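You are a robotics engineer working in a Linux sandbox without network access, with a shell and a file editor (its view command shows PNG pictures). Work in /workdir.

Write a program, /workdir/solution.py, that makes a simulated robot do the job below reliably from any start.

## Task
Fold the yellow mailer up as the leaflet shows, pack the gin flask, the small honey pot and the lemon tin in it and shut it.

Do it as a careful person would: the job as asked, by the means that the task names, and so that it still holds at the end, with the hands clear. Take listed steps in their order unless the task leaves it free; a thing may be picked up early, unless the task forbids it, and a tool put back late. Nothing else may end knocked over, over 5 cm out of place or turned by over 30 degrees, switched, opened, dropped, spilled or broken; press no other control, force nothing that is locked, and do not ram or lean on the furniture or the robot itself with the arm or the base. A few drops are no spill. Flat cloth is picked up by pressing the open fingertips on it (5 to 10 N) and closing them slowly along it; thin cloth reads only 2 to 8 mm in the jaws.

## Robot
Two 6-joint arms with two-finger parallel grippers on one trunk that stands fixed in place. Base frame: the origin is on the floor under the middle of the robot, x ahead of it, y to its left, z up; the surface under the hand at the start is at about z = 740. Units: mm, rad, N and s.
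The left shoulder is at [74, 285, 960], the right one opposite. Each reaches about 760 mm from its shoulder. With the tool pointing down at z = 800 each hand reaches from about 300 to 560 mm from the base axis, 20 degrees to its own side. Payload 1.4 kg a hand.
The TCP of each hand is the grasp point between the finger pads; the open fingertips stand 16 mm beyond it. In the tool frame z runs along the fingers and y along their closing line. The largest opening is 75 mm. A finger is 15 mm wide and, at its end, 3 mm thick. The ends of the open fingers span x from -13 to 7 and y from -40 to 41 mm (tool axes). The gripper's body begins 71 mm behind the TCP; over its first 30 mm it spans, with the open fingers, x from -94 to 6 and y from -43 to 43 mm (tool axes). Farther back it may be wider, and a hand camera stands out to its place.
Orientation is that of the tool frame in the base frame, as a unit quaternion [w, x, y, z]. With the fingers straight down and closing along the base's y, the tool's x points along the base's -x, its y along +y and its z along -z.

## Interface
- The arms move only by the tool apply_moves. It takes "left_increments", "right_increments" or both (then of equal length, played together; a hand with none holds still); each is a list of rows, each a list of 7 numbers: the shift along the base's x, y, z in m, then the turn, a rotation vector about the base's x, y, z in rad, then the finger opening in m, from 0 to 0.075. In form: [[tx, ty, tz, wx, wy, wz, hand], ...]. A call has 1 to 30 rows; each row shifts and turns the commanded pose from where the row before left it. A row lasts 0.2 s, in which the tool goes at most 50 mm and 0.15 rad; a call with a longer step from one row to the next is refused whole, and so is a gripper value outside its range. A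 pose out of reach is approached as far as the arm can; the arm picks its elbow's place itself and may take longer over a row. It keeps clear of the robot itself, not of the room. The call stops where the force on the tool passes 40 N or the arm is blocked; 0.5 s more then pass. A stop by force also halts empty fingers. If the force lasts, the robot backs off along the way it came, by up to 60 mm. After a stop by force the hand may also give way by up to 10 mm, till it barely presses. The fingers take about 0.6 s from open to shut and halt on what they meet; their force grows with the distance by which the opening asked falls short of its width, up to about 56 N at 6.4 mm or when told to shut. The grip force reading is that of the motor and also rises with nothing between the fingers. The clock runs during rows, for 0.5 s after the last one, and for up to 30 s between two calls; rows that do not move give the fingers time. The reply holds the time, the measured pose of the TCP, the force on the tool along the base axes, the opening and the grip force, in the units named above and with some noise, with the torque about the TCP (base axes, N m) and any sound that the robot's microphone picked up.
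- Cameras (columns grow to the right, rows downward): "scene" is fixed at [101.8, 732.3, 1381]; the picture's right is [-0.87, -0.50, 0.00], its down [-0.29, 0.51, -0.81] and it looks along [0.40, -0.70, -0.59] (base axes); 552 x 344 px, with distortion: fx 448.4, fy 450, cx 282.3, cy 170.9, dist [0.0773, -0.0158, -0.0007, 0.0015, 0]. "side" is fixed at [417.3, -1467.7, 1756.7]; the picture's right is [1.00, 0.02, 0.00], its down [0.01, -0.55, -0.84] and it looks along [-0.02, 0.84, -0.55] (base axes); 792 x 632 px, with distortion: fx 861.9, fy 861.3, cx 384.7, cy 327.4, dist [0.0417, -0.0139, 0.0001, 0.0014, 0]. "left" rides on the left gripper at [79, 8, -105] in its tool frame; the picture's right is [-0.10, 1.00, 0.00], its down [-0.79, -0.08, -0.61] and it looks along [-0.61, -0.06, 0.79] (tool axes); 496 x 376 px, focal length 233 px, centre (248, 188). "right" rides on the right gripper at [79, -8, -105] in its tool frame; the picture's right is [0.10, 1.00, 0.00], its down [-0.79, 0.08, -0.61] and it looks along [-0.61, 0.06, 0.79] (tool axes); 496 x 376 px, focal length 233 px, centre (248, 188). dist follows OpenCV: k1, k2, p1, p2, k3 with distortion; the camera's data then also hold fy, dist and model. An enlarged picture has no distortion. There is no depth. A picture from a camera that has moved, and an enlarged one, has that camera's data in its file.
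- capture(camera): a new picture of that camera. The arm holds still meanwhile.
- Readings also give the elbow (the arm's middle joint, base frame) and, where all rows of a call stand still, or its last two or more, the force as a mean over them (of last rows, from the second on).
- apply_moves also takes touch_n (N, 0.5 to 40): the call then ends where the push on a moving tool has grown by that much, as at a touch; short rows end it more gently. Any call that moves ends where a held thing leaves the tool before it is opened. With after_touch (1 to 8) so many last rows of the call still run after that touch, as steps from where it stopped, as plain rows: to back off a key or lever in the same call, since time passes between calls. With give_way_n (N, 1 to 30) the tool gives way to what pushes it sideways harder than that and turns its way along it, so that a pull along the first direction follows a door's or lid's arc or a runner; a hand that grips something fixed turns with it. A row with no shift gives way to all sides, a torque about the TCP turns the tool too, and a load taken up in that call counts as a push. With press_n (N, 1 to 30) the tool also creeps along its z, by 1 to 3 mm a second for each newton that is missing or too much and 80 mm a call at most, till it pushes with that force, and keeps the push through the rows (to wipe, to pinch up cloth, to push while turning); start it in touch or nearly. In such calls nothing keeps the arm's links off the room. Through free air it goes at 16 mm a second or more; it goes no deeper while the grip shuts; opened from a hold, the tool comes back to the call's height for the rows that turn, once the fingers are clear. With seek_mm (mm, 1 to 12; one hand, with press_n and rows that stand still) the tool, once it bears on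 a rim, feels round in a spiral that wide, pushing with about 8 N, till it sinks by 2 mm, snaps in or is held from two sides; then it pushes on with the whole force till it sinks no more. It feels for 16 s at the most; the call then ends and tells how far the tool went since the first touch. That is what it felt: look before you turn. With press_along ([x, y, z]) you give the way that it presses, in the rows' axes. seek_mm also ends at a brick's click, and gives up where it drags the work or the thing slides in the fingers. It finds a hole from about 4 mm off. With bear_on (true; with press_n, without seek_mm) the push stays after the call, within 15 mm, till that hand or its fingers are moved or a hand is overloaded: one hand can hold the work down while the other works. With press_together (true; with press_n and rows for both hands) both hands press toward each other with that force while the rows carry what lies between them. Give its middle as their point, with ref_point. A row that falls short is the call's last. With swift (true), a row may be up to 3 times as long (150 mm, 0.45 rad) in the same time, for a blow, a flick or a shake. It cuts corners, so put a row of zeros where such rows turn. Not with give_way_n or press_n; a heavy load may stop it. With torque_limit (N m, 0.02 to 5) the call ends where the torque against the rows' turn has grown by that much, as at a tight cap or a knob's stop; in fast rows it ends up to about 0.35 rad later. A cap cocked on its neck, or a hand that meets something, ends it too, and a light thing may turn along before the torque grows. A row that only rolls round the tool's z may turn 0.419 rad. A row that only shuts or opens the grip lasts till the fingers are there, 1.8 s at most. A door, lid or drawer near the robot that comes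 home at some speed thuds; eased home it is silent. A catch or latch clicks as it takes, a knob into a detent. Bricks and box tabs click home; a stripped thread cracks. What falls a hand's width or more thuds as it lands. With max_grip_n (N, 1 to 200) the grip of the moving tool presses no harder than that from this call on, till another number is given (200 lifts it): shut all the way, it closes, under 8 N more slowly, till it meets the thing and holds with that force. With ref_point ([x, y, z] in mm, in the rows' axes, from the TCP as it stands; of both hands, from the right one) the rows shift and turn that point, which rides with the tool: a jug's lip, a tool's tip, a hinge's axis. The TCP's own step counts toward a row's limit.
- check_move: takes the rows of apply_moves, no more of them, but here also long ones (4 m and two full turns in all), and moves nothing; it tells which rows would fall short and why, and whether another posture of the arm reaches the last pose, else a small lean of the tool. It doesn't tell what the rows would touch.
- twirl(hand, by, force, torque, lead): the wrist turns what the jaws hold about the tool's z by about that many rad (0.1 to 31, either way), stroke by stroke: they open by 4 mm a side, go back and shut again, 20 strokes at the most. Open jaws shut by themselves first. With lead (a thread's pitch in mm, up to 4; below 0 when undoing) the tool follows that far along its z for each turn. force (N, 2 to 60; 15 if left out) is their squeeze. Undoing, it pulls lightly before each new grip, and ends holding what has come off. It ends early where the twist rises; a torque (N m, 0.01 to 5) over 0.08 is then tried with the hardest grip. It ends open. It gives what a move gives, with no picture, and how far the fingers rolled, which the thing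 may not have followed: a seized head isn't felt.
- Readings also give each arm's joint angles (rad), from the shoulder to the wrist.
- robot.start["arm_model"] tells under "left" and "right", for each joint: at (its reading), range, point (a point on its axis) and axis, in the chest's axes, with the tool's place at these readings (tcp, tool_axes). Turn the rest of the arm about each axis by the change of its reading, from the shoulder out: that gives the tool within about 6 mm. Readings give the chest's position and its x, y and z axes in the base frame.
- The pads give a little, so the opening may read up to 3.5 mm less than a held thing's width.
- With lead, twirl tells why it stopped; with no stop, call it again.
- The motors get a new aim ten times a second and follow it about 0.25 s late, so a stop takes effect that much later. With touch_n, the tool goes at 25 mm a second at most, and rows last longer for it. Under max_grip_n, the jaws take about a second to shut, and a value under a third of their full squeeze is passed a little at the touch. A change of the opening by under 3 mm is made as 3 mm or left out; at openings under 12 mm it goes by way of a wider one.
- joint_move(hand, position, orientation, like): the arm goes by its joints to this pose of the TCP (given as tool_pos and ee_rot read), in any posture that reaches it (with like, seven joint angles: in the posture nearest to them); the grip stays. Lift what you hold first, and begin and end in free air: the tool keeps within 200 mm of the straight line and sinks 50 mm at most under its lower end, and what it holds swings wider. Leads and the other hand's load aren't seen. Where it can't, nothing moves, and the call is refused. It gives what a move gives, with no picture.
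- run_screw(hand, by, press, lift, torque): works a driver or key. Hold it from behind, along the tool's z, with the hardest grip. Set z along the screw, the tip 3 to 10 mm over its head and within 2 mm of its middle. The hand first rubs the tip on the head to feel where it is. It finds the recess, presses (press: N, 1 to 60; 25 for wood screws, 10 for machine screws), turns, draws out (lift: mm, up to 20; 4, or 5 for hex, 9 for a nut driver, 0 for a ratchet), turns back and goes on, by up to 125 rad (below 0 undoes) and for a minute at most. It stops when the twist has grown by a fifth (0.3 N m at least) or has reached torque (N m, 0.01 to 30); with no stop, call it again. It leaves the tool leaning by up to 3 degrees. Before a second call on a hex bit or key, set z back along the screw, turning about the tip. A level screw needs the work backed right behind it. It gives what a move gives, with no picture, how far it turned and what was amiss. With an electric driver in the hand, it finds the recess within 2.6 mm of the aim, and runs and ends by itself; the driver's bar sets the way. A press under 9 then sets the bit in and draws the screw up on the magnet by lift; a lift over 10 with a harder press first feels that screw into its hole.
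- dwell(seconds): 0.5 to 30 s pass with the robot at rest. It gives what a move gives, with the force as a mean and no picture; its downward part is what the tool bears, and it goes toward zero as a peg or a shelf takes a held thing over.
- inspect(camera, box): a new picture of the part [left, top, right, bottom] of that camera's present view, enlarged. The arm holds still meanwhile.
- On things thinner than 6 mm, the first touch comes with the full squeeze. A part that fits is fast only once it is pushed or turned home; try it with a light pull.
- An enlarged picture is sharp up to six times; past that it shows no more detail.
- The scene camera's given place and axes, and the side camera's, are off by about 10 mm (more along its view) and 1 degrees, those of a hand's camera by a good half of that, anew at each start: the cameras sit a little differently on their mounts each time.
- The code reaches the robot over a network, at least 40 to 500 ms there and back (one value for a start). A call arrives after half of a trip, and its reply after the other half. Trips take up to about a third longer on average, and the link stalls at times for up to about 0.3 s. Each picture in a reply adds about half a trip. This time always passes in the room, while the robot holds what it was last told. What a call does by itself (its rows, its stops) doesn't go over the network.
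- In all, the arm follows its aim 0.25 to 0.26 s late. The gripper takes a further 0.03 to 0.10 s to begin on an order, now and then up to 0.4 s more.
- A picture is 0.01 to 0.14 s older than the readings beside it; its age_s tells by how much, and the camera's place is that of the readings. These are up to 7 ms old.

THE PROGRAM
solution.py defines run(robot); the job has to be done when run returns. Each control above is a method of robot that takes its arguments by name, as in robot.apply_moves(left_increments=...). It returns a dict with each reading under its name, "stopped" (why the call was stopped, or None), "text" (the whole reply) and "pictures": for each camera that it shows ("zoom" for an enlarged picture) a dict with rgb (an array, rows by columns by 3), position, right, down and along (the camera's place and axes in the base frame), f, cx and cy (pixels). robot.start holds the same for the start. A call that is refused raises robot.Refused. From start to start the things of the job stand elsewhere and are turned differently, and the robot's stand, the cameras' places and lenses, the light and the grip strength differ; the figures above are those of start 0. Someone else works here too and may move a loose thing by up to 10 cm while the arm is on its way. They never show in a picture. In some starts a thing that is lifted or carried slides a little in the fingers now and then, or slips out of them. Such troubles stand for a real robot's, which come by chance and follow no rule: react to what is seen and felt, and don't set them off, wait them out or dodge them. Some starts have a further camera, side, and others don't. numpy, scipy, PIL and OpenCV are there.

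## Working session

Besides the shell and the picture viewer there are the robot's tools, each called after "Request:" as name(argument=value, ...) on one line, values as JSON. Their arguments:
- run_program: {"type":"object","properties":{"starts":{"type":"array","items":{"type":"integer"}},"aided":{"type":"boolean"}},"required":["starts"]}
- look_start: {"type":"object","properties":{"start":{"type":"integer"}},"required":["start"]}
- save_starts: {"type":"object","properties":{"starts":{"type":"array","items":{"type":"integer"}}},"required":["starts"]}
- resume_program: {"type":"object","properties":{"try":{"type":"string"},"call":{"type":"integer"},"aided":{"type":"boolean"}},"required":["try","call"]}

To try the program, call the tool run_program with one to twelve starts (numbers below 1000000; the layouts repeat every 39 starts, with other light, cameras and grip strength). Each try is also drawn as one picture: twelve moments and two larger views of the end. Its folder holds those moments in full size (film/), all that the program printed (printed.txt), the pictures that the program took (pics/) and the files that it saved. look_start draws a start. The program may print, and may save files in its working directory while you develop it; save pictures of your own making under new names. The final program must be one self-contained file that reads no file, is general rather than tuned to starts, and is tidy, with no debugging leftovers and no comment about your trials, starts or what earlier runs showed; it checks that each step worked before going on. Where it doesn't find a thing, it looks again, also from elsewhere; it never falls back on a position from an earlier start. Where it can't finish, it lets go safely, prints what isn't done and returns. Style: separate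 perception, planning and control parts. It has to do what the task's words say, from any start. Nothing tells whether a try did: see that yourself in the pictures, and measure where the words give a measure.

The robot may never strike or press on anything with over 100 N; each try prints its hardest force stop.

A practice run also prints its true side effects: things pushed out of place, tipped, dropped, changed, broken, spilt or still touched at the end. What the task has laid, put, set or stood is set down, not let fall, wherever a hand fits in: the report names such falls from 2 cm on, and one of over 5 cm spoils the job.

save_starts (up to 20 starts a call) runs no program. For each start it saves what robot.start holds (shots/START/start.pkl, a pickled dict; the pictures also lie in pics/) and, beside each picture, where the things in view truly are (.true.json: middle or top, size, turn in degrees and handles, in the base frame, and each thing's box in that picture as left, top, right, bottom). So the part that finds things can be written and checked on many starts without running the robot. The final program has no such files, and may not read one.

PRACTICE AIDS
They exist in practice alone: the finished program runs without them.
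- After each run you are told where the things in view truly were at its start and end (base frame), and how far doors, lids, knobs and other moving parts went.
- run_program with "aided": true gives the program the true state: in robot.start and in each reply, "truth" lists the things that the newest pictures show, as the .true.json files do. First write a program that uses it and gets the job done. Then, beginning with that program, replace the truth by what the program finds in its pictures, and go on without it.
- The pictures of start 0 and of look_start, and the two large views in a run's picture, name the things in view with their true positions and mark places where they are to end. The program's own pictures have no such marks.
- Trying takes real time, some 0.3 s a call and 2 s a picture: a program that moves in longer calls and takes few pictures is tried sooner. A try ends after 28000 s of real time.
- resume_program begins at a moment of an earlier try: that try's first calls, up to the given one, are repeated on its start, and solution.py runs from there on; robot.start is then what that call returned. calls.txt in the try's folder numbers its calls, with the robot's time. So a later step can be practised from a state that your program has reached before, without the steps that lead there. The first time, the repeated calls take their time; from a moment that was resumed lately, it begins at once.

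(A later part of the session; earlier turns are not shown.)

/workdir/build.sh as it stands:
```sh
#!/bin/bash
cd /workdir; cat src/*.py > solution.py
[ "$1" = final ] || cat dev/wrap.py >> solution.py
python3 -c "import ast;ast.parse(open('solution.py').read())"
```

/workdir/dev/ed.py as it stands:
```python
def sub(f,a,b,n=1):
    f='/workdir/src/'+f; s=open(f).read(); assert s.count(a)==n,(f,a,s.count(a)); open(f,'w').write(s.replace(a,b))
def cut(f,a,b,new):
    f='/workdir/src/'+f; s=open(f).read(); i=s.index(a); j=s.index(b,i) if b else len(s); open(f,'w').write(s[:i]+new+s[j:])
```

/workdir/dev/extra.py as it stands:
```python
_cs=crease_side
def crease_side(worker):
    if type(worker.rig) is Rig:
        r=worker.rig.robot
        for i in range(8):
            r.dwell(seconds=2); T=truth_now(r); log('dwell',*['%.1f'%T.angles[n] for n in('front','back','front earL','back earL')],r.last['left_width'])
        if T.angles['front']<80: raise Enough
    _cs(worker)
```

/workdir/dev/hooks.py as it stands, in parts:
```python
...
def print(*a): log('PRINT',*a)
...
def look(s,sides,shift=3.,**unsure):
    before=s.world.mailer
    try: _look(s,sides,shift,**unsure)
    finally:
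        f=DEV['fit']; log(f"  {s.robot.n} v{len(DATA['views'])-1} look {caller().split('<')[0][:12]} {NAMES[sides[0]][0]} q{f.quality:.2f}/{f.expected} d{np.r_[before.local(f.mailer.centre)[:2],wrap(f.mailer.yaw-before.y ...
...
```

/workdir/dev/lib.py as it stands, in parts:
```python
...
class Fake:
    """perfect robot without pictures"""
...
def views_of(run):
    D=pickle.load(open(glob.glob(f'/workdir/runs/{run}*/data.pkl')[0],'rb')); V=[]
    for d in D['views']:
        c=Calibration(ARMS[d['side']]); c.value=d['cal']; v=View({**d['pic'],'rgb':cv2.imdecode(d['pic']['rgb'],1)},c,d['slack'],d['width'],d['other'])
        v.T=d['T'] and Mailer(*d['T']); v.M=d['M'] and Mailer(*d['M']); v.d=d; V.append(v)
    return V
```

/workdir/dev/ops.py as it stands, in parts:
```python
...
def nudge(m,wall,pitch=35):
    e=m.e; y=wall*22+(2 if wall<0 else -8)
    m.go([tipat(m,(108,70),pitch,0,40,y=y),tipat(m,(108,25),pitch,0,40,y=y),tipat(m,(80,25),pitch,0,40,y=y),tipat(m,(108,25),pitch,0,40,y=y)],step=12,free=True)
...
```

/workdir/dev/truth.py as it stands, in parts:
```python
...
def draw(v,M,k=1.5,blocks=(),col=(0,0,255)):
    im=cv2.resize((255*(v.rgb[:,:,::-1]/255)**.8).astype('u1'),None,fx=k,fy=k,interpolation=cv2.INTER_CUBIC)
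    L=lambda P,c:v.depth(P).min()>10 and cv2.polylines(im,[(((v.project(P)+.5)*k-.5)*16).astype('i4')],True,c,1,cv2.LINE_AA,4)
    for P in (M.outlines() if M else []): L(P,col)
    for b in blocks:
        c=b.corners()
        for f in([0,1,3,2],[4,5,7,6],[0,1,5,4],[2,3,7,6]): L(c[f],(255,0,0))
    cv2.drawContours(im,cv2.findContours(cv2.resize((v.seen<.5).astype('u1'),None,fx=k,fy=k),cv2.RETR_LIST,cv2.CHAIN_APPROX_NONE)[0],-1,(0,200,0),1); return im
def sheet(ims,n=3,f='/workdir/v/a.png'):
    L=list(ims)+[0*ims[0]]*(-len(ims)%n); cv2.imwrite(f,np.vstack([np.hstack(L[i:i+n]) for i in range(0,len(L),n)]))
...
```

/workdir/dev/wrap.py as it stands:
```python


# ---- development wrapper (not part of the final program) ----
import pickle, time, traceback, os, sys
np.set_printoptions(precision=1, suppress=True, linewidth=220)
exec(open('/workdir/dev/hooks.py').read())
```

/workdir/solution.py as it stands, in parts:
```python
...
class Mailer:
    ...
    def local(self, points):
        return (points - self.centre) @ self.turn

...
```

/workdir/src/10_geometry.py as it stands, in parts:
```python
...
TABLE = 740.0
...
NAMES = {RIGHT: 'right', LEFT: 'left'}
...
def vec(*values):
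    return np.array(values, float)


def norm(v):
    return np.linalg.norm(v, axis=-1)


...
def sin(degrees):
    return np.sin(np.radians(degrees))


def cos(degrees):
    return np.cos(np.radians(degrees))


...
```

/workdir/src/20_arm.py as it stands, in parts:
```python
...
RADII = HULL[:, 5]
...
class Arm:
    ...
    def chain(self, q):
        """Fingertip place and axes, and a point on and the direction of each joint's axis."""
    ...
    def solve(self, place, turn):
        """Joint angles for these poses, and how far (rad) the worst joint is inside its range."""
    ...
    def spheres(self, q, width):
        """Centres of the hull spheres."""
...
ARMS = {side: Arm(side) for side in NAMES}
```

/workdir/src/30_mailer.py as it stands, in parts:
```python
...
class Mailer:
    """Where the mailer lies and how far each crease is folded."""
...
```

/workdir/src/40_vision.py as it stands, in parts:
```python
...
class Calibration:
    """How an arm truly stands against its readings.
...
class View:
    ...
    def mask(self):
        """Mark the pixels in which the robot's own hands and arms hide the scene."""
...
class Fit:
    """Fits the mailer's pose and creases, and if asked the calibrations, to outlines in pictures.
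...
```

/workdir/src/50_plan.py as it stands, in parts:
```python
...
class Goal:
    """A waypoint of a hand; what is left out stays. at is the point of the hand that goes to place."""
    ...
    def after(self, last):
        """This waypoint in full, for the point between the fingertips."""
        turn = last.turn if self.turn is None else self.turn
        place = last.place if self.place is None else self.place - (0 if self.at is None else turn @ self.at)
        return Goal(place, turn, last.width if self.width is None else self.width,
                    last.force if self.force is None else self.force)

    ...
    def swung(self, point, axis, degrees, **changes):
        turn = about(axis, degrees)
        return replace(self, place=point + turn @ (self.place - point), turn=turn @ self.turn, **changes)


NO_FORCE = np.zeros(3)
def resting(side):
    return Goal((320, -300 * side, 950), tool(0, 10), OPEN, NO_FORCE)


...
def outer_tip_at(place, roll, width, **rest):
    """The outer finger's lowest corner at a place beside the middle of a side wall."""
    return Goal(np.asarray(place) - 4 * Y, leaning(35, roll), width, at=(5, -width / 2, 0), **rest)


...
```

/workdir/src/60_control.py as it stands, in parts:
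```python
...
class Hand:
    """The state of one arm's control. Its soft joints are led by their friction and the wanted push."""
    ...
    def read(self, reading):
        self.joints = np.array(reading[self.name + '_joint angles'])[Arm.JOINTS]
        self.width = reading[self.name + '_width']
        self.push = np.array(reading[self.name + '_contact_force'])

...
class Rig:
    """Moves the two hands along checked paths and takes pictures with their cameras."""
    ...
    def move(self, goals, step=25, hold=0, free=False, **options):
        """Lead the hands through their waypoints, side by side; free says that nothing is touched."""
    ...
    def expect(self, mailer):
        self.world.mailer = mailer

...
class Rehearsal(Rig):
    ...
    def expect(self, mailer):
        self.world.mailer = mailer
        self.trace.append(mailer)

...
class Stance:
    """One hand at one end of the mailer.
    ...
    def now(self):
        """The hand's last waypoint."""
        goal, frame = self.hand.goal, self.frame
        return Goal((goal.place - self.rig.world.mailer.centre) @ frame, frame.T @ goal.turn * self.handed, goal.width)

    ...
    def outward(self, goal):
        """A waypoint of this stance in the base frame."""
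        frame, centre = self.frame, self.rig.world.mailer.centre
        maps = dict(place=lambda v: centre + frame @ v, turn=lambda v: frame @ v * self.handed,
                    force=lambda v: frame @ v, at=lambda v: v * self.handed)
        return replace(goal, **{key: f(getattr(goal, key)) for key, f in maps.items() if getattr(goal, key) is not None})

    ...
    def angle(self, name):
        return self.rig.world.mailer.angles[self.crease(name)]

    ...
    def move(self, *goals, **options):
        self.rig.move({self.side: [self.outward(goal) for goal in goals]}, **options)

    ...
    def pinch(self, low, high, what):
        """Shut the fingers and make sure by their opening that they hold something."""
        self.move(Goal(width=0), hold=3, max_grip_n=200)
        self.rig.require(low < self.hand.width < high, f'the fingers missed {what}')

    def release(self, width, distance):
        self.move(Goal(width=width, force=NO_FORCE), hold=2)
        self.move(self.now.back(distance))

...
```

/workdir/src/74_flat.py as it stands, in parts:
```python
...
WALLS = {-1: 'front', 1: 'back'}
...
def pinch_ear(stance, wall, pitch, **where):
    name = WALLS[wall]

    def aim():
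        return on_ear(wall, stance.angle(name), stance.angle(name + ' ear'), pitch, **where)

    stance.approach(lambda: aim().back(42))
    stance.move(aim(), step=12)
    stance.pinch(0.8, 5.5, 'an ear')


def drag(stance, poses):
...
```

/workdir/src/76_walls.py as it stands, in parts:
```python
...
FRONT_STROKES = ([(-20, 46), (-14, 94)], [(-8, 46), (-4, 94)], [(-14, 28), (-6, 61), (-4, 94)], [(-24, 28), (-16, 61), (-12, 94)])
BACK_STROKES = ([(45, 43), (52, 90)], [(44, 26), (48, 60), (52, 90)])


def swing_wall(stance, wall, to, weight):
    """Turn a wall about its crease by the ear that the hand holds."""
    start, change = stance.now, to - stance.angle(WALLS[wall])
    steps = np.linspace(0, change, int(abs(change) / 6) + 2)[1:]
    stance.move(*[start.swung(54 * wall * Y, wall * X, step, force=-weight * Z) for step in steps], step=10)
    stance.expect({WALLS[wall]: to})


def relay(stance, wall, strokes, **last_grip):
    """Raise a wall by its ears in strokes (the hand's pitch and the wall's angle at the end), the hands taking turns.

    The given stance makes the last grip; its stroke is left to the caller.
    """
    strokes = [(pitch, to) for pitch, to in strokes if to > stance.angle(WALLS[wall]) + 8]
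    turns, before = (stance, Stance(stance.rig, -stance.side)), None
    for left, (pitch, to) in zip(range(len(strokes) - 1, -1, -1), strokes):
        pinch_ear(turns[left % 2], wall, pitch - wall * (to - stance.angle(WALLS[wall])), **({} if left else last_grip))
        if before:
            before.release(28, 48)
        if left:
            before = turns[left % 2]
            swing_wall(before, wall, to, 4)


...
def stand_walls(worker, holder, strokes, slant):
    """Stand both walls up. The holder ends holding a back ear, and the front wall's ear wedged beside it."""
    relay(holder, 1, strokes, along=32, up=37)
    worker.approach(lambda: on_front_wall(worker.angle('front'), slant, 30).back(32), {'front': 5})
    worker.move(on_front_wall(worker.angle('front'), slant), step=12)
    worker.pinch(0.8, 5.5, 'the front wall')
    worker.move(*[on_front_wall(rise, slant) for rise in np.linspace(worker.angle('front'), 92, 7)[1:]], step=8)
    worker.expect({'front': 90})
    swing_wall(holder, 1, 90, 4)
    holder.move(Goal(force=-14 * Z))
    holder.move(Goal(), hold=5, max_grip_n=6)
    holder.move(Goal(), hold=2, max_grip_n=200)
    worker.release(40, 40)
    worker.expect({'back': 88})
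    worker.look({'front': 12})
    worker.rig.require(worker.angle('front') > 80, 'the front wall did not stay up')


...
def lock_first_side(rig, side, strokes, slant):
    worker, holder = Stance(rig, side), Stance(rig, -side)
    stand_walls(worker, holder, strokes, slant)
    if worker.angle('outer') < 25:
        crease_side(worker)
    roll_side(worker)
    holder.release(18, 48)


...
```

```bash
cd /workdir; cut -c1-130 runs/102_start12/log.txt | tail -n +7
```

```text
  . 245 stand_wa r 56,-53,44 lag -1,1,-2 w2.4  front=91
  . 247 stand_wa l -86,15,27 lag 0,4,5 w1.9  back=90
  . 248 stand_wa l -86,15,27 lag -0,5,5 w2.7 
  . 249 stand_wa l -86,14,26 lag 0,5,5 w2.1 
  . 250 stand_wa r 56,-53,44 lag -1,0,-2 w40.4 
  . 251 stand_wa r 72,-52,78 lag -0,1,-0 w40.4 
  252 v3 look stand_walls: r q0.90/99 d[ 2.  -2.   0.4] err[ 1.5 -0.3  0.5] 
dwell 52.1 91.1 90.7 90.3 2.1
dwell 52.1 91.2 90.7 90.4 2.1
dwell 52.1 91.2 90.7 90.4 1.9
dwell 52.1 91.3 90.7 90.4 1.9
dwell 52.1 91.3 90.7 90.4 1.9
dwell 52.1 91.4 90.7 90.4 1.9
dwell 52.1 91.4 90.7 90.4 1.9
dwell 52.1 91.5 90.7 90.4 1.9
END calls 260 cpu 1 clock 632.9
```

```bash
cd /workdir; python3 - <<'E'
exec(open('/workdir/dev/ed.py').read())
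cut('76_walls.py','def swing_wall','def relay','''def swing_wall(stance, wall, to, weight, splay=0.):
    """Turn a wall about its crease by the ear that the hand holds; splay turns the ear outward meanwhile."""
    start, rise = stance.now, stance.angle(WALLS[wall])
    hinge = vec(90, 54 * wall, 0), vec(0, cos(rise), wall * sin(rise))
    shares = np.linspace(0, 1, int(abs(to - rise) / 6) + 2)[1:]
    stance.move(*[start.swung(*hinge, splay * min(2 * share, 1)).swung(hinge[0], wall * X, share * (to - rise), force=-weight * Z)
                  for share in shares], step=10)
    stance.expect({WALLS[wall]: to, WALLS[wall] + ' ear': 90 - splay})


''')
cut('76_walls.py','''    swing_wall(holder, 1, 90, 4)''','''    worker.look({'front': 12})''','''    swing_wall(holder, 1, 91, 4, SPLAY)
    holder.move(Goal(force=-12 * Z))
    worker.release(40, 40)
    worker.expect({'back': 88})
''')
sub('76_walls.py',"along=32, up=37","along=15.5, up=19")
sub('76_walls.py',"BACK_STROKES = ","SPLAY = 9\nBACK_STROKES = ")
sub('76_walls.py','''    holder.release(18, 48)''','''    holder.move(holder.now.swung(vec(90, 54, 0), Z, -SPLAY - 3, force=NO_FORCE), step=5)
    holder.expect({'back ear': 90})
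    holder.release(18, 48)''')
sub('74_flat.py','''    stance.pinch(0.8, 5.5, 'an ear')
''','''    stance.pinch(0.8, 5.5, 'an ear')
    stance.expect({name + ' ear': 90})
''')
E
sed -i 's/range(8)/range(2)/' dev/extra.py; ./build.sh
```

```text
(no output)
```

Request:
resume_program(try="097_start12", call=221, aided=true)

```text
start 12: the program ran to its end; ended at 630 s after 40 calls; force stops 1, the hardest at 40 N; side effects: kit box left back ear is still touched; kit box left front ear is still touched; picture: runs/103_start12/film.png
truly, at the start (base frame, mm): yellow mailer middle [394.0, 69.0, 741.0], turned -101.0 degrees; gin flask middle [431.0, 491.0, 751.0], turned -18.0 degrees; yellow mailer inside top [398.0, 69.0, 743.0], turned -101.0 degrees; small honey pot middle [466.0, -341.0, 756.0], turned 50.0 degrees; lemon tin middle [426.0, -219.0, 749.0], turned -16.0 degrees; yellow mailer right inner wall middle [360.0, -114.0, 741.0], turned to 0.0 degrees (shut 90.0, open 0.0); yellow mailer right wall top middle [366.0, -83.0, 741.0], turned to 0.0 degrees (shut 90.0, open 0.0); yellow mailer right outer wall middle [372.0, -51.0, 741.0], turned to -0.0 degrees (shut 90.0, open 0.0); yellow mailer right back ear middle [453.0, -57.0, 741.0], turned to 0.0 degrees (shut 90.0, open 0.0); yellow mailer right front ear middle [293.0, -27.0, 741.0], turned to -0.0 degrees (shut 90.0, open 0.0); yellow mailer left front ear middle [335.0, 196.0, 741.0], turned to -0.0 degrees (shut 90.0, open 0.0); yellow mailer front wall middle [313.0, 85.0, 741.0], turned to -0.0 degrees (shut 90.0, open 0.0); yellow mailer left outer wall middle [417.0, 190.0, 741.0], turned to -0.0 degrees (shut 90.0, open 0.0); yellow mailer left wall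 top middle [423.0, 222.0, 741.0], turned to 0.0 degrees (shut 90.0, open 0.0); yellow mailer right lid wing middle [537.0, -63.0, 741.0], turned to 0.0 degrees (shut 90.0, open 0.0); yellow mailer left inner wall middle [429.0, 253.0, 741.0], turned to 0.0 degrees (shut 90.0, open 0.0)
truly, at the end (base frame, mm): yellow mailer middle [410.0, -6.0, 745.0], turned -93.0 degrees; gin flask middle [431.0, 491.0, 751.0], turned -18.0 degrees; yellow mailer inside top [414.0, -6.0, 747.0], turned -93.0 degrees; small honey pot middle [466.0, -341.0, 756.0], turned 50.0 degrees; lemon tin middle [361.0, -386.0, 749.0], turned -16.0 degrees; yellow mailer left back ear middle [445.0, 85.0, 776.0], turned to 83.4 degrees (shut 90.0, open 0.0); yellow mailer right inner wall middle [401.0, -191.0, 758.0], turned to 2.9 degrees (shut 90.0, open 0.0); yellow mailer left outer wall middle [416.0, 116.0, 745.0], turned to 0.7 degrees (shut 90.0, open 0.0); yellow mailer right wall top middle [403.0, -161.0, 748.0], turned to 14.7 degrees (shut 90.0, open 0.0); yellow mailer left front ear middle [382.0, 85.0, 771.0], turned to 90.8 degrees (shut 90.0, open 0.0); yellow mailer left wall top middle [417.0, 148.0, 746.0], turned to 15.1 degrees (shut 90.0, open 0.0); yellow mailer right outer wall middle [404.0, -129.0, 747.0], turned to 0.2 degrees (shut 90.0, open 0.0); yellow mailer left lid wing middle [471.0, 95.0, 858.0], turned to 0.1 degrees (shut 90.0, open 0.0); yellow mailer left inner wall middle [418.0, 179.0, 754.0], turned to 1.4 degrees (shut 90.0, open 0.0); yellow mailer back wall middle [464.0, -9.0, 778.0], turned to 85.4 degrees (shut 90.0, open 0.0); yellow mailer right front ear middle [374.0, -95.0, 772.0], turned to 89.0 degrees (shut 90.0, open 0.0)
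truly, parts that move: yellow mailer right inner wall turns from 90 (shut) to 0 (open) degrees: 0 at the start, 0 to 2.9 on the way, 2.9 at the end; yellow mailer right wall top turns from 90 (shut) to 0 (open) degrees: 0 at the start, 0 to 14.7 on the way, 14.7 at the end; yellow mailer right outer wall turns from 90 (shut) to 0 (open) degrees: -0 at the start, -0 to 0.2 on the way, 0.2 at the end; yellow mailer right back ear turns from 90 (shut) to 0 (open) degrees: 0 at the start, 0 to 89.7 on the way, 89.6 at the end; yellow mailer right front ear turns from 90 (shut) to 0 (open) degrees: -0 at the start, -0 to 89 on the way, 89 at the end; yellow mailer left front ear turns from 90 (shut) to 0 (open) degrees: -0 at the start, -0 to 90.8 on the way, 90.8 at the end; yellow mailer front wall turns from 90 (shut) to 0 (open) degrees: -0 at the start, -0 to 92.4 on the way, 92.4 at the end; yellow mailer left outer wall turns from 90 (shut) to 0 (open) degrees: -0 at the start, -0 to 0.7 on the way, 0.7 at the end
```

```bash
cd /workdir; cut -c1-130 runs/103_start12/log.txt | tail -n +3 | head -45
```

```text
  233 v1 look pinch_ear:18 l q0.95/64 d[ 2.9 -1.4 -0.1] err[1.4 1.9 0.1] 
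  241 v2 look stand_walls: r q0.93/117 d[-1.8 -0.6 -0.1] err[-0.4  1.3  0. ] 
  . 244 stand_wa r 55,-85,30 lag -0,1,-0 w31.0  front=45 back=43 feR=89 beR=90 tR=15 iR=3 feL=90 beL=90 tL=15
  . 245 stand_wa r 55,-83,31 lag -0,-1,-1 w2.4 
  . 246 stand_wa r 56,-54,44 lag -1,1,-2 w2.4  front=91
  . 248 stand_wa l -90,36,15 lag 1,1,-0 w1.9  back=86 beL=82
  . 249 stand_wa r 56,-54,43 lag -1,1,-1 w40.4 
  . 250 stand_wa r 72,-53,78 lag -0,2,-0 w40.4 
  251 v3 look stand_walls: r q0.87/99 d[-1.  -2.3  0.5] err[-0.4 -1.   0.7] 
dwell 92.2 86.4 89.9 82.2 1.9
dwell 92.2 86.4 90.0 82.3 1.9
  256 v4 look crease_side: r q0.86/125 d[ 1.6  4.1 -0.5] err[0.  5.1 1. ] 
261 STOP stopped in row 6 (right hand): the force on the tool passed its limit at 40 N (the readings are from after the stop); the
PRINT Setback while trying to lock the first side: stopped in row 6 (right hand): the force on the tool passed its limit at 40 N (
   at ['lock_first_side:2021', 'crease_side:8', 'crease_side:1954', 'move:1606'] front=92 back=85 feR=89 beR=90 tR=15 iR=3 feL=91 
END calls 261 cpu 1 clock 630.1
```

```bash
cd /workdir; grep STOP runs/103_start12/log.txt | cut -c1-400; sed -n 1954p solution.py; python3 - <<'E'
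exec(open('/workdir/dev/lib.py').read())
V=views_of('103'); a=cv2.imread(sorted(glob.glob('/workdir/runs/103_start12/film/*'))[-1]); print(a.shape)
sheet([draw(V[4],V[4].T,1.5),cv2.resize(a,(744,564))],2)
print(V[4].T.local(V[4].place))
E
```

```text
261 STOP stopped in row 6 (right hand): the force on the tool passed its limit at 40 N (the readings are from after the stop); the commanded pose is now the measured one [] crease_side:1954<crease_side:8<lock_first_side:2021
    worker.move(outer_tip_at((208, 0, 5), 42, 44), step(0, 14, 0, 42, 42)[0], step=6)
(400, 640, 3)
[ 264.2 -127.9   80.6]
```

View /workdir/v/a.png

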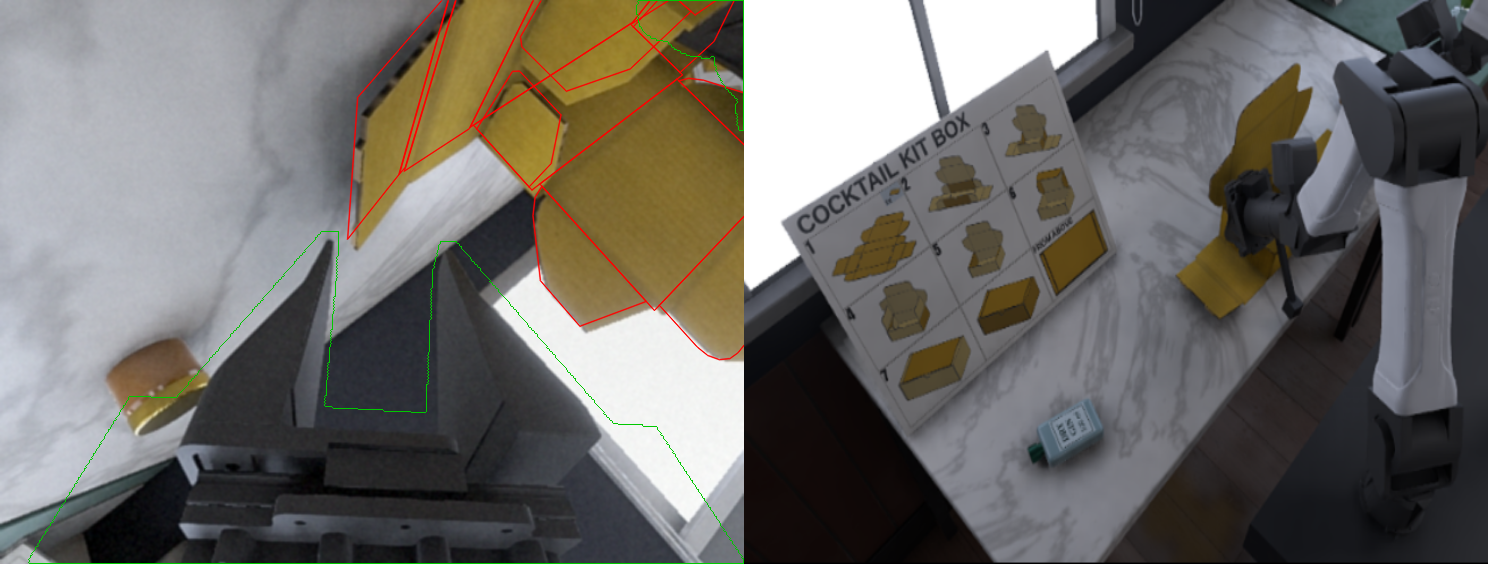

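```bash
cd /workdir; cat > /tmp/a.py <<'E'
exec(open('/workdir/dev/lib.py').read())
V=views_of('103'); v=V[4]; A=ARMS[1]; M=v.T
r=Rig(Fake(12)); r.world.mailer=M; s=Stance(r,1)
for g in (outer_tip_at((226,0,5),42,44),outer_tip_at((199,0,10),42,44)):
    g=s.outward(g).after(resting(1)); q,room=A.solve(g.place,g.turn); p,R,P,D=A.chain(q); J=np.hstack([np.cross(D,p-16*R[:,2]-P)/1000,D])
    W=np.linalg.inv(J)*(Hand.FRICTION*Hand.STIFFNESS/1000); S=np.array(list(itertools.product((1,-1),repeat=6)))
    c=A.spheres(q,44); z=c[:,2]-RADII-TABLE
    print(np.degrees(q),room,norm(S@W[:3].T).max(),[(k,round(z[k])) for k in np.argsort(z)[:6]])
for i,v in enumerate(V):
    f=Fit(v.T,{},[v],wobble=8); print(i,v.d['side'],'q%.2f'%f.quality,v.nudge[:3]@v.T.turn,np.degrees(v.nudge[3:]@v.T.turn))
E
python3 /tmp/a.py; sed -n '256,262p' runs/103_start12/calls.txt
```

```text
[ -5.1  29.7 146.3 -36.8  53.6  23. ] 0.5008259998473847 6.7369443027896905 [(np.int64(25), 6), (np.int64(26), 11), (np.int64(27), 15), (np.int64(28), 26), (np.int64(14), 37), (np.int64(31), 37)]
[  0.6  28.7 147.2 -39.6  57.4  28.1] 0.4849216855089331 6.782298624268691 [(np.int64(25), 11), (np.int64(26), 16), (np.int64(27), 20), (np.int64(28), 31), (np.int64(14), 42), (np.int64(31), 42)]
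0 1 q0.96 [ 0.9 -3.7 -2.7] [ 0.5  0.1 -0. ]
1 -1 q0.95 [-1.2 -1.2  0.3] [-0.1 -0.   0.1]
2 1 q0.94 [-0.3 -2.   0.9] [ 0.  -0.6 -0.3]
3 1 q0.89 [-2.7  1.4 -2.6] [-0.9 -0.  -0.8]
4 1 q0.84 [-0.4 -4.8 -0.7] [-1.7  0.6 -0.4]
256 625.1 s capture
257 626.1 s apply_moves
258 626.9 s apply_moves
259 627.7 s apply_moves
260 628.5 s apply_moves
261 630.1 s apply_moves
```

```bash
cd /workdir; cat > /tmp/a.py <<'E'
exec(open('/workdir/dev/lib.py').read())
V0=views_of('095_start12'); W=views_of('097')+views_of('098')[:6]+views_of('103')
C={s:Calibration(ARMS[s]) for s in NAMES}
for v in V0+W:
    if v.T: C[v.d['side']].value=v.d['cal'].copy()
old={s:C[s].value.copy() for s in C}
for v in V0+W: v.calibration=C[v.d['side']]; v.aim(); v.mask()
T0=[v.T for v in V0 if v.T][0]
S=[v for v in V0 if not v.T][2:]
flat=Mailer(*T0.pose)
for v in S: v.T=flat
A=[v for v in V0+W if v.T]
# linearise each view about its best nudge
L=[]
for v in A:
    f=Fit(v.T,{},[v],wobble=8); f=Fit(v.T,{},[v],wobble=30,first=5)
    if f.quality>.6 and f.found>30: L.append((v,v.nudge.copy(),np.linalg.inv(f.covariance)-f.prior))
def tipe(v,n): return (n[:3]+np.cross(n[3:],v.tip-v.place))@v.T.turn
def solve(use,s,wob=1):
    H=np.diag(Calibration.SPREAD**-2); b=H@(Calibration.USUAL-old[s])
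    f=Fit(None,{},[v for v in V0[:6] if v.d['side']==s],learn=True); C[s].value=old[s].copy(); i=f.slices[1]; Hf=np.linalg.inv(f.covariance[i,i])-H; H=H+Hf
    for v,n,I in L:
        if v.d['side']==s and use(v):
            I2=I-I@np.linalg.solve(I+np.diag((wob*Fit.WOBBLE)**-2),I); H+=v.twists.T@I2@v.twists; b+=v.twists.T@I2@n
    return np.linalg.solve(H,b)
for s in NAMES:
    d=solve(lambda v:True,s); print(s,d/Calibration.SPREAD)
    for v,n,I in L:
        if v.d['side']==s and v not in S:
            P=np.diag((8*Fit.WOBBLE)**-2); sh=lambda m:np.linalg.solve(I+P,I@m)
            if v in W or norm(tipe(v,sh(n)))>2.5: print('  ',v.d['who'][:12].ljust(12),tipe(v,sh(n)),tipe(v,sh(n-v.twists@d)))
    print('survey',np.round([norm(tipe(v,n-v.twists@d)) for v,n,I in L if v in S and v.d['side']==s],1))
E
python3 /tmp/a.py
```

```text
1 [-0.1  0.2  0.5 -0.3  0.  -0.2 -0.1 -2.9  0.3  0.7  0.4  1.4  0.9  0.   0.1  0.1 -0.1  0.1 -0.2  0.8]
   sweep_counte [-2.7 -2.9 -0.9] [-2.9 -3.4 -0.3]
   pick:1739<pa [ 1.  -4.4 -0.6] [ 0.5 -2.6  0.9]
   pinch_ear:18 [ 1.2 -1.5 -3.3] [ 1.2 -1.  -2.1]
   drag:1851<sl [-0.1 -1.8 -2.3] [-0.1 -0.7 -0.7]
   press_base:1 [ 2.1 -1.6 -1.6] [ 1.1 -0.7 -0.2]
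   press_base:1 [ 1.6 -1.4 -1.3] [ 0.6 -0.6  0.1]
   scoop:1789<c [ 0.2 -3.9 -1.1] [ 0.3 -1.3  0.5]
   scoop:1803<c [ 0.2 -2.6 -1.3] [ 0.3 -0.   0.3]
   take_stock:1 [-0.   1.5 -1.6] [-0.5  0.3 -0.8]
   press_base:1 [ 2.  -0.9 -1.5] [ 1.  -0.1 -0.1]
   take_stock:1 [-0.3  1.5 -1.6] [-0.7  0.4 -0.8]
   pinch_ear:18 [ 1.1  0.3 -1.9] [ 0.1  2.1 -1.2]
   take_stock:1 [-1.2  0.5 -2.3] [-1.7 -0.7 -1.6]
   pinch_ear:18 [ 1.1 -2.6 -2.6] [ 1.2 -2.4 -1. ]
   stand_walls: [-0.2 -2.4 -0.5] [-2.8 -0.6  0.5]
   crease_side: [ 1.3 -6.4 -1.8] [ 2.1 -2.   0.5]
   roll_side:19 [-1.8 -2.7  3.3] [-1.8 -0.2  5.1]
   take_stock:1 [-1.5  1.8  0.1] [-2.   0.6  0.9]
   pinch_ear:18 [ 0.9 -2.7 -2.2] [ 1.  -2.5 -0.6]
   stand_walls: [ 0.7 -1.2 -0.5] [-2.   0.6  0.5]
   stand_walls: [-3.   2.  -2.2] [-3.8  2.3 -1.1]
   crease_side: [-0.4 -6.3 -4.2] [ 0.4 -1.9 -1.9]
survey [1.8 5.2 0.5 0.6 2.2 3.  1.3 1.  2.8]
-1 [-0.1 -0.2  0.2 -0.1  0.  -0.2  1.2 -0.7  0.4 -0.3 -1.1  1.   0.5  0.6  0.1 -0.1 -0.1  0.  -0.1 -0.4]
   press_base:1 [-2.6 -0.2 -0.2] [-2.6  0.4  0. ]
   sweep_counte [ 1.7 -1.1 -2.2] [ 0.8 -0.4 -2.4]
   press_base:1 [-2.3  1.2  0.3] [-1.9  1.6  0.9]
   scoop:1789<c [-1.  -4.1  1.3] [-0.8 -3.1  2.1]
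   press_base:1 [-1.5  0.2 -0.8] [-1.1  0.6 -0.3]
   take_stock:1 [ 2.4 -0.1 -0.5] [ 1.9  0.1 -0.6]
   scoop:1803<c [ 0.1 -1.7  0.4] [-0.1 -0.1  0.4]
   take_stock:1 [ 1.6 -0.5 -0.4] [ 1.1 -0.3 -0.5]
   take_stock:1 [ 2.  -0.9 -0.7] [ 1.5 -0.8 -0.8]
   pinch_ear:18 [-0.8 -2.2 -0.2] [-0.7 -1.4  0.2]
   pinch_ear:18 [-1.4 -1.3 -0. ] [-1.3 -0.5  0.5]
survey [2.4 3.4 1.2 0.8 1.4 1.  1.6 1.6 0.9]
```

```bash
cd /workdir; ls; wc -l src/*.py; cat dev/opt.py; cat build.sh; cat src/76_walls.py
```

```text
build.sh
dev
last.sh
pics
runs
shots
solution.py
src
start0
v
   115 src/10_geometry.py
   112 src/20_arm.py
   155 src/30_mailer.py
   381 src/40_vision.py
    50 src/42_track.py
   149 src/45_find.py
   308 src/50_plan.py
   372 src/60_control.py
   102 src/70_survey.py
    42 src/72_things.py
    96 src/74_flat.py
   165 src/76_walls.py
   143 src/90_job.py
  2190 total
dict(cheat=1,extra=1,setbacks=1,freeze=1,trace=('stand_walls','crease_side','follow','roll_side'),until='lock the second side',resume='097_start12/s221.pkl')
#!/bin/bash
cd /workdir; cat src/*.py > solution.py
[ "$1" = final ] || cat dev/wrap.py >> solution.py
python3 -c "import ast;ast.parse(open('solution.py').read())"

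# ======================================================================================
# Skills: standing the walls and locking the sides
# ======================================================================================

FRONT_STROKES = ([(-20, 46), (-14, 94)], [(-8, 46), (-4, 94)], [(-14, 28), (-6, 61), (-4, 94)], [(-24, 28), (-16, 61), (-12, 94)])
SPLAY = 9
BACK_STROKES = ([(45, 43), (52, 90)], [(44, 26), (48, 60), (52, 90)])


def swing_wall(stance, wall, to, weight, splay=0.):
    """Turn a wall about its crease by the ear that the hand holds; splay turns the ear outward meanwhile."""
    start, rise = stance.now, stance.angle(WALLS[wall])
    hinge = vec(90, 54 * wall, 0), vec(0, cos(rise), wall * sin(rise))
    shares = np.linspace(0, 1, int(abs(to - rise) / 6) + 2)[1:]
    stance.move(*[start.swung(*hinge, splay * min(2 * share, 1)).swung(hinge[0], wall * X, share * (to - rise), force=-weight * Z)
                  for share in shares], step=10)
    stance.expect({WALLS[wall]: to, WALLS[wall] + ' ear': 90 - splay})


def relay(stance, wall, strokes, **last_grip):
    """Raise a wall by its ears in strokes (the hand's pitch and the wall's angle at the end), the hands taking turns.

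    The given stance makes the last grip; its stroke is left to the caller.
    """
    strokes = [(pitch, to) for pitch, to in strokes if to > stance.angle(WALLS[wall]) + 8]
    turns, before = (stance, Stance(stance.rig, -stance.side)), None
    for left, (pitch, to) in zip(range(len(strokes) - 1, -1, -1), strokes):
        pinch_ear(turns[left % 2], wall, pitch - wall * (to - stance.angle(WALLS[wall])), **({} if left else last_grip))
        if before:
            before.release(28, 48)
        if left:
            before = turns[left % 2]
            swing_wall(before, wall, to, 4)


def crease_front_wall(rig, side, strokes):
    """Fold the front wall right up and let it spring back half way."""
    stance = Stance(rig, side)
    relay(stance, -1, strokes)
    swing_wall(stance, -1, 94, 5)
    swing_wall(stance, -1, 58, 0)
    stance.release(28, 55)
    stance.expect({'front': 45})


def stand_walls(worker, holder, strokes, slant):
    """Stand both walls up. The holder ends holding a back ear, and the front wall's ear wedged beside it."""
    relay(holder, 1, strokes, along=15.5, up=19)
    worker.approach(lambda: on_front_wall(worker.angle('front'), slant, 30).back(32), {'front': 5})
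    worker.move(on_front_wall(worker.angle('front'), slant), step=12)
    worker.pinch(0.8, 5.5, 'the front wall')
    worker.move(*[on_front_wall(rise, slant) for rise in np.linspace(worker.angle('front'), 92, 7)[1:]], step=8)
    worker.expect({'front': 90})
    swing_wall(holder, 1, 91, 4, SPLAY)
    holder.move(Goal(force=-12 * Z))
    worker.release(40, 40)
    worker.expect({'back': 88})
    worker.look({'front': 12})
    worker.rig.require(worker.angle('front') > 80, 'the front wall did not stay up')


def crease_side(worker):
    """Stand the outer wall up and bend its top over, from under the inner wall; let it spring back."""
    def step(outer, top, inner, radius, roll):
        place, direction = on_inner_wall(outer, top, inner, radius)
        return outer_tip_at(place, roll, 44), direction

    worker.approach(lambda: outer_tip_at((232, 0, 34), 42, 44), exact=False)
    worker.move(outer_tip_at((226, 0, 5), 42, 44), free=True)
    worker.rig.settle(worker.side)
    worker.move(outer_tip_at((208, 0, 5), 42, 44), step(0, 14, 0, 42, 42)[0], step=6)
    rising = [(0, 14, 0, 42, 42), (10, 36, 3, 39, 42), (45, 42, 6, 36, 35), (90, 48, 8, 36, 25), (92, 92, 10, 36, 15)]
    worker.follow([step(*key) for key in between(rising, (1, 2, 2, 2))], 0.3)
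    falling = between([(92, 90, 10, 36, 15), (42, 35, 0, 36, 35)], [6])
    worker.move(*[step(*key)[0] for key in falling], Goal(force=NO_FORCE), step=15)
    worker.move(worker.now.back(45))
    worker.expect({'outer': 46, 'top': 45, 'inner': 3})


def roll_side(worker):
    """With a finger on either side, roll the inner wall over the ears and squeeze it home."""
    def inside(*shape):
        return on_inner_wall(*shape, 2.5)[0]

    def lead(*shape, **rest):
        return astride_wall(inside(*shape, 34) + (48, 0, -34), inside(*shape, 34), **rest)

    def shape():
        return vec(*map(worker.angle, ('outer', 'top', 'inner')))

    worker.approach(lambda: lead(*shape() - (10, 8, 4)).moved(30 * Z), dict(outer=7, top=7, inner=4), exact=False)
    worker.move(lead(*shape() - (10, 8, 4)), free=True)
    worker.rig.settle(worker.side)
    worker.move(*[lead(*key, force=(-1, 0, -1)) for key in between([shape(), (88, 80, max(6, shape()[2]))], [3])], step=6)
    rolling = [(30, 85, 6, 35), (30, 95, 12, 36), (28, 97, 25, 38), (26, 97, 40, 40), (22, 95, 58, 43)]
    worker.move(*[astride_wall((95, 0, height), inside(90, *key), force=(-1, 0, -2)) for height, *key in rolling
                  if key[1] >= min(shape()[2], 58)], step=6)
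    worker.expect({'outer': 90, 'top': 90, 'inner': 90})
    worker.rig.heard = ''
    worker.rig.require(worker.lag() < 20, 'the inner wall did not roll over')
    for _ in range(3):
        if squeeze_side(worker):
            break
    worker.move(Goal((90, -10, 45), facing(0, 35), 26), Goal((90, -10, 75)))
    press_top(worker)


def squeeze_side(worker):
    """Squeeze the two walls together and bear down on them; tells whether the tabs clicked."""
    worker.move(outer_tip_at((97, 0, 18), -5, 26, force=NO_FORCE), hold=2, max_grip_n=200)
    worker.move(outer_tip_at((97, 0, 18), -5, 14), hold=1)
    worker.move(Goal(width=0), hold=3)
    worker.move(Goal(width=0), hold=3, max_grip_n=10)
    for weight in (8, 14, 20):
        worker.move(Goal(force=-weight * Z), hold=1)
    worker.move(Goal(force=NO_FORCE), max_grip_n=200)
    worker.move(Goal(width=26), hold=3)
    return worker.rig.confirm('click' in worker.rig.heard)


def press_top(worker):
    """Press a rolled side's top flat, which drives its tabs right into their slots."""
    worker.move(Goal((90, 0, 72), facing(0, 35), 0), hold=3)
    worker.move(Goal((90, 0, 61)), Goal(force=-13 * Z), step=5, hold=2)
    worker.move(Goal(force=NO_FORCE), Goal((90, -5, 80)))


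def pinch_side(holder, pitch=35):
    holder.approach(lambda: Goal((90, -4, 36), facing(0, pitch), 30).back(45))
    holder.move(Goal((90, -4, 36)), step=12)
    holder.pinch(6, 12, 'a side wall')


def lock_first_side(rig, side, strokes, slant):
    worker, holder = Stance(rig, side), Stance(rig, -side)
    stand_walls(worker, holder, strokes, slant)
    if worker.angle('outer') < 25:
        crease_side(worker)
    roll_side(worker)
    holder.move(holder.now.swung(vec(90, 54, 0), Z, -SPLAY - 3, force=NO_FORCE), step=5)
    holder.expect({'back ear': 90})
    holder.release(18, 48)


def lock_second_side(rig, side):
    worker, holder = Stance(rig, side), Stance(rig, -side)
    pinch_side(holder)
    holder.move(Goal(force=-5 * Z))
    if worker.angle('outer') < 25:
        worker.approach(lambda: Goal((115, -20, 60), leaning(25, 35), 0), exact=False)
        pokes = [(x, y, 28) for y in (-20, 18) for x in (110, 80, 110)]
        worker.move(*map(Goal, pokes), Goal((125, 0, 60)), step=12)
        crease_side(worker)
    roll_side(worker)
    holder.release(30, 50)


def slide_by_side(rig, side, end, pitch, poses):
    stance = Stance(rig, side, end)
    rest(rig, -side)
    pinch_side(stance, pitch)
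    drag(stance, poses)
    stance.release(30, 45)
```

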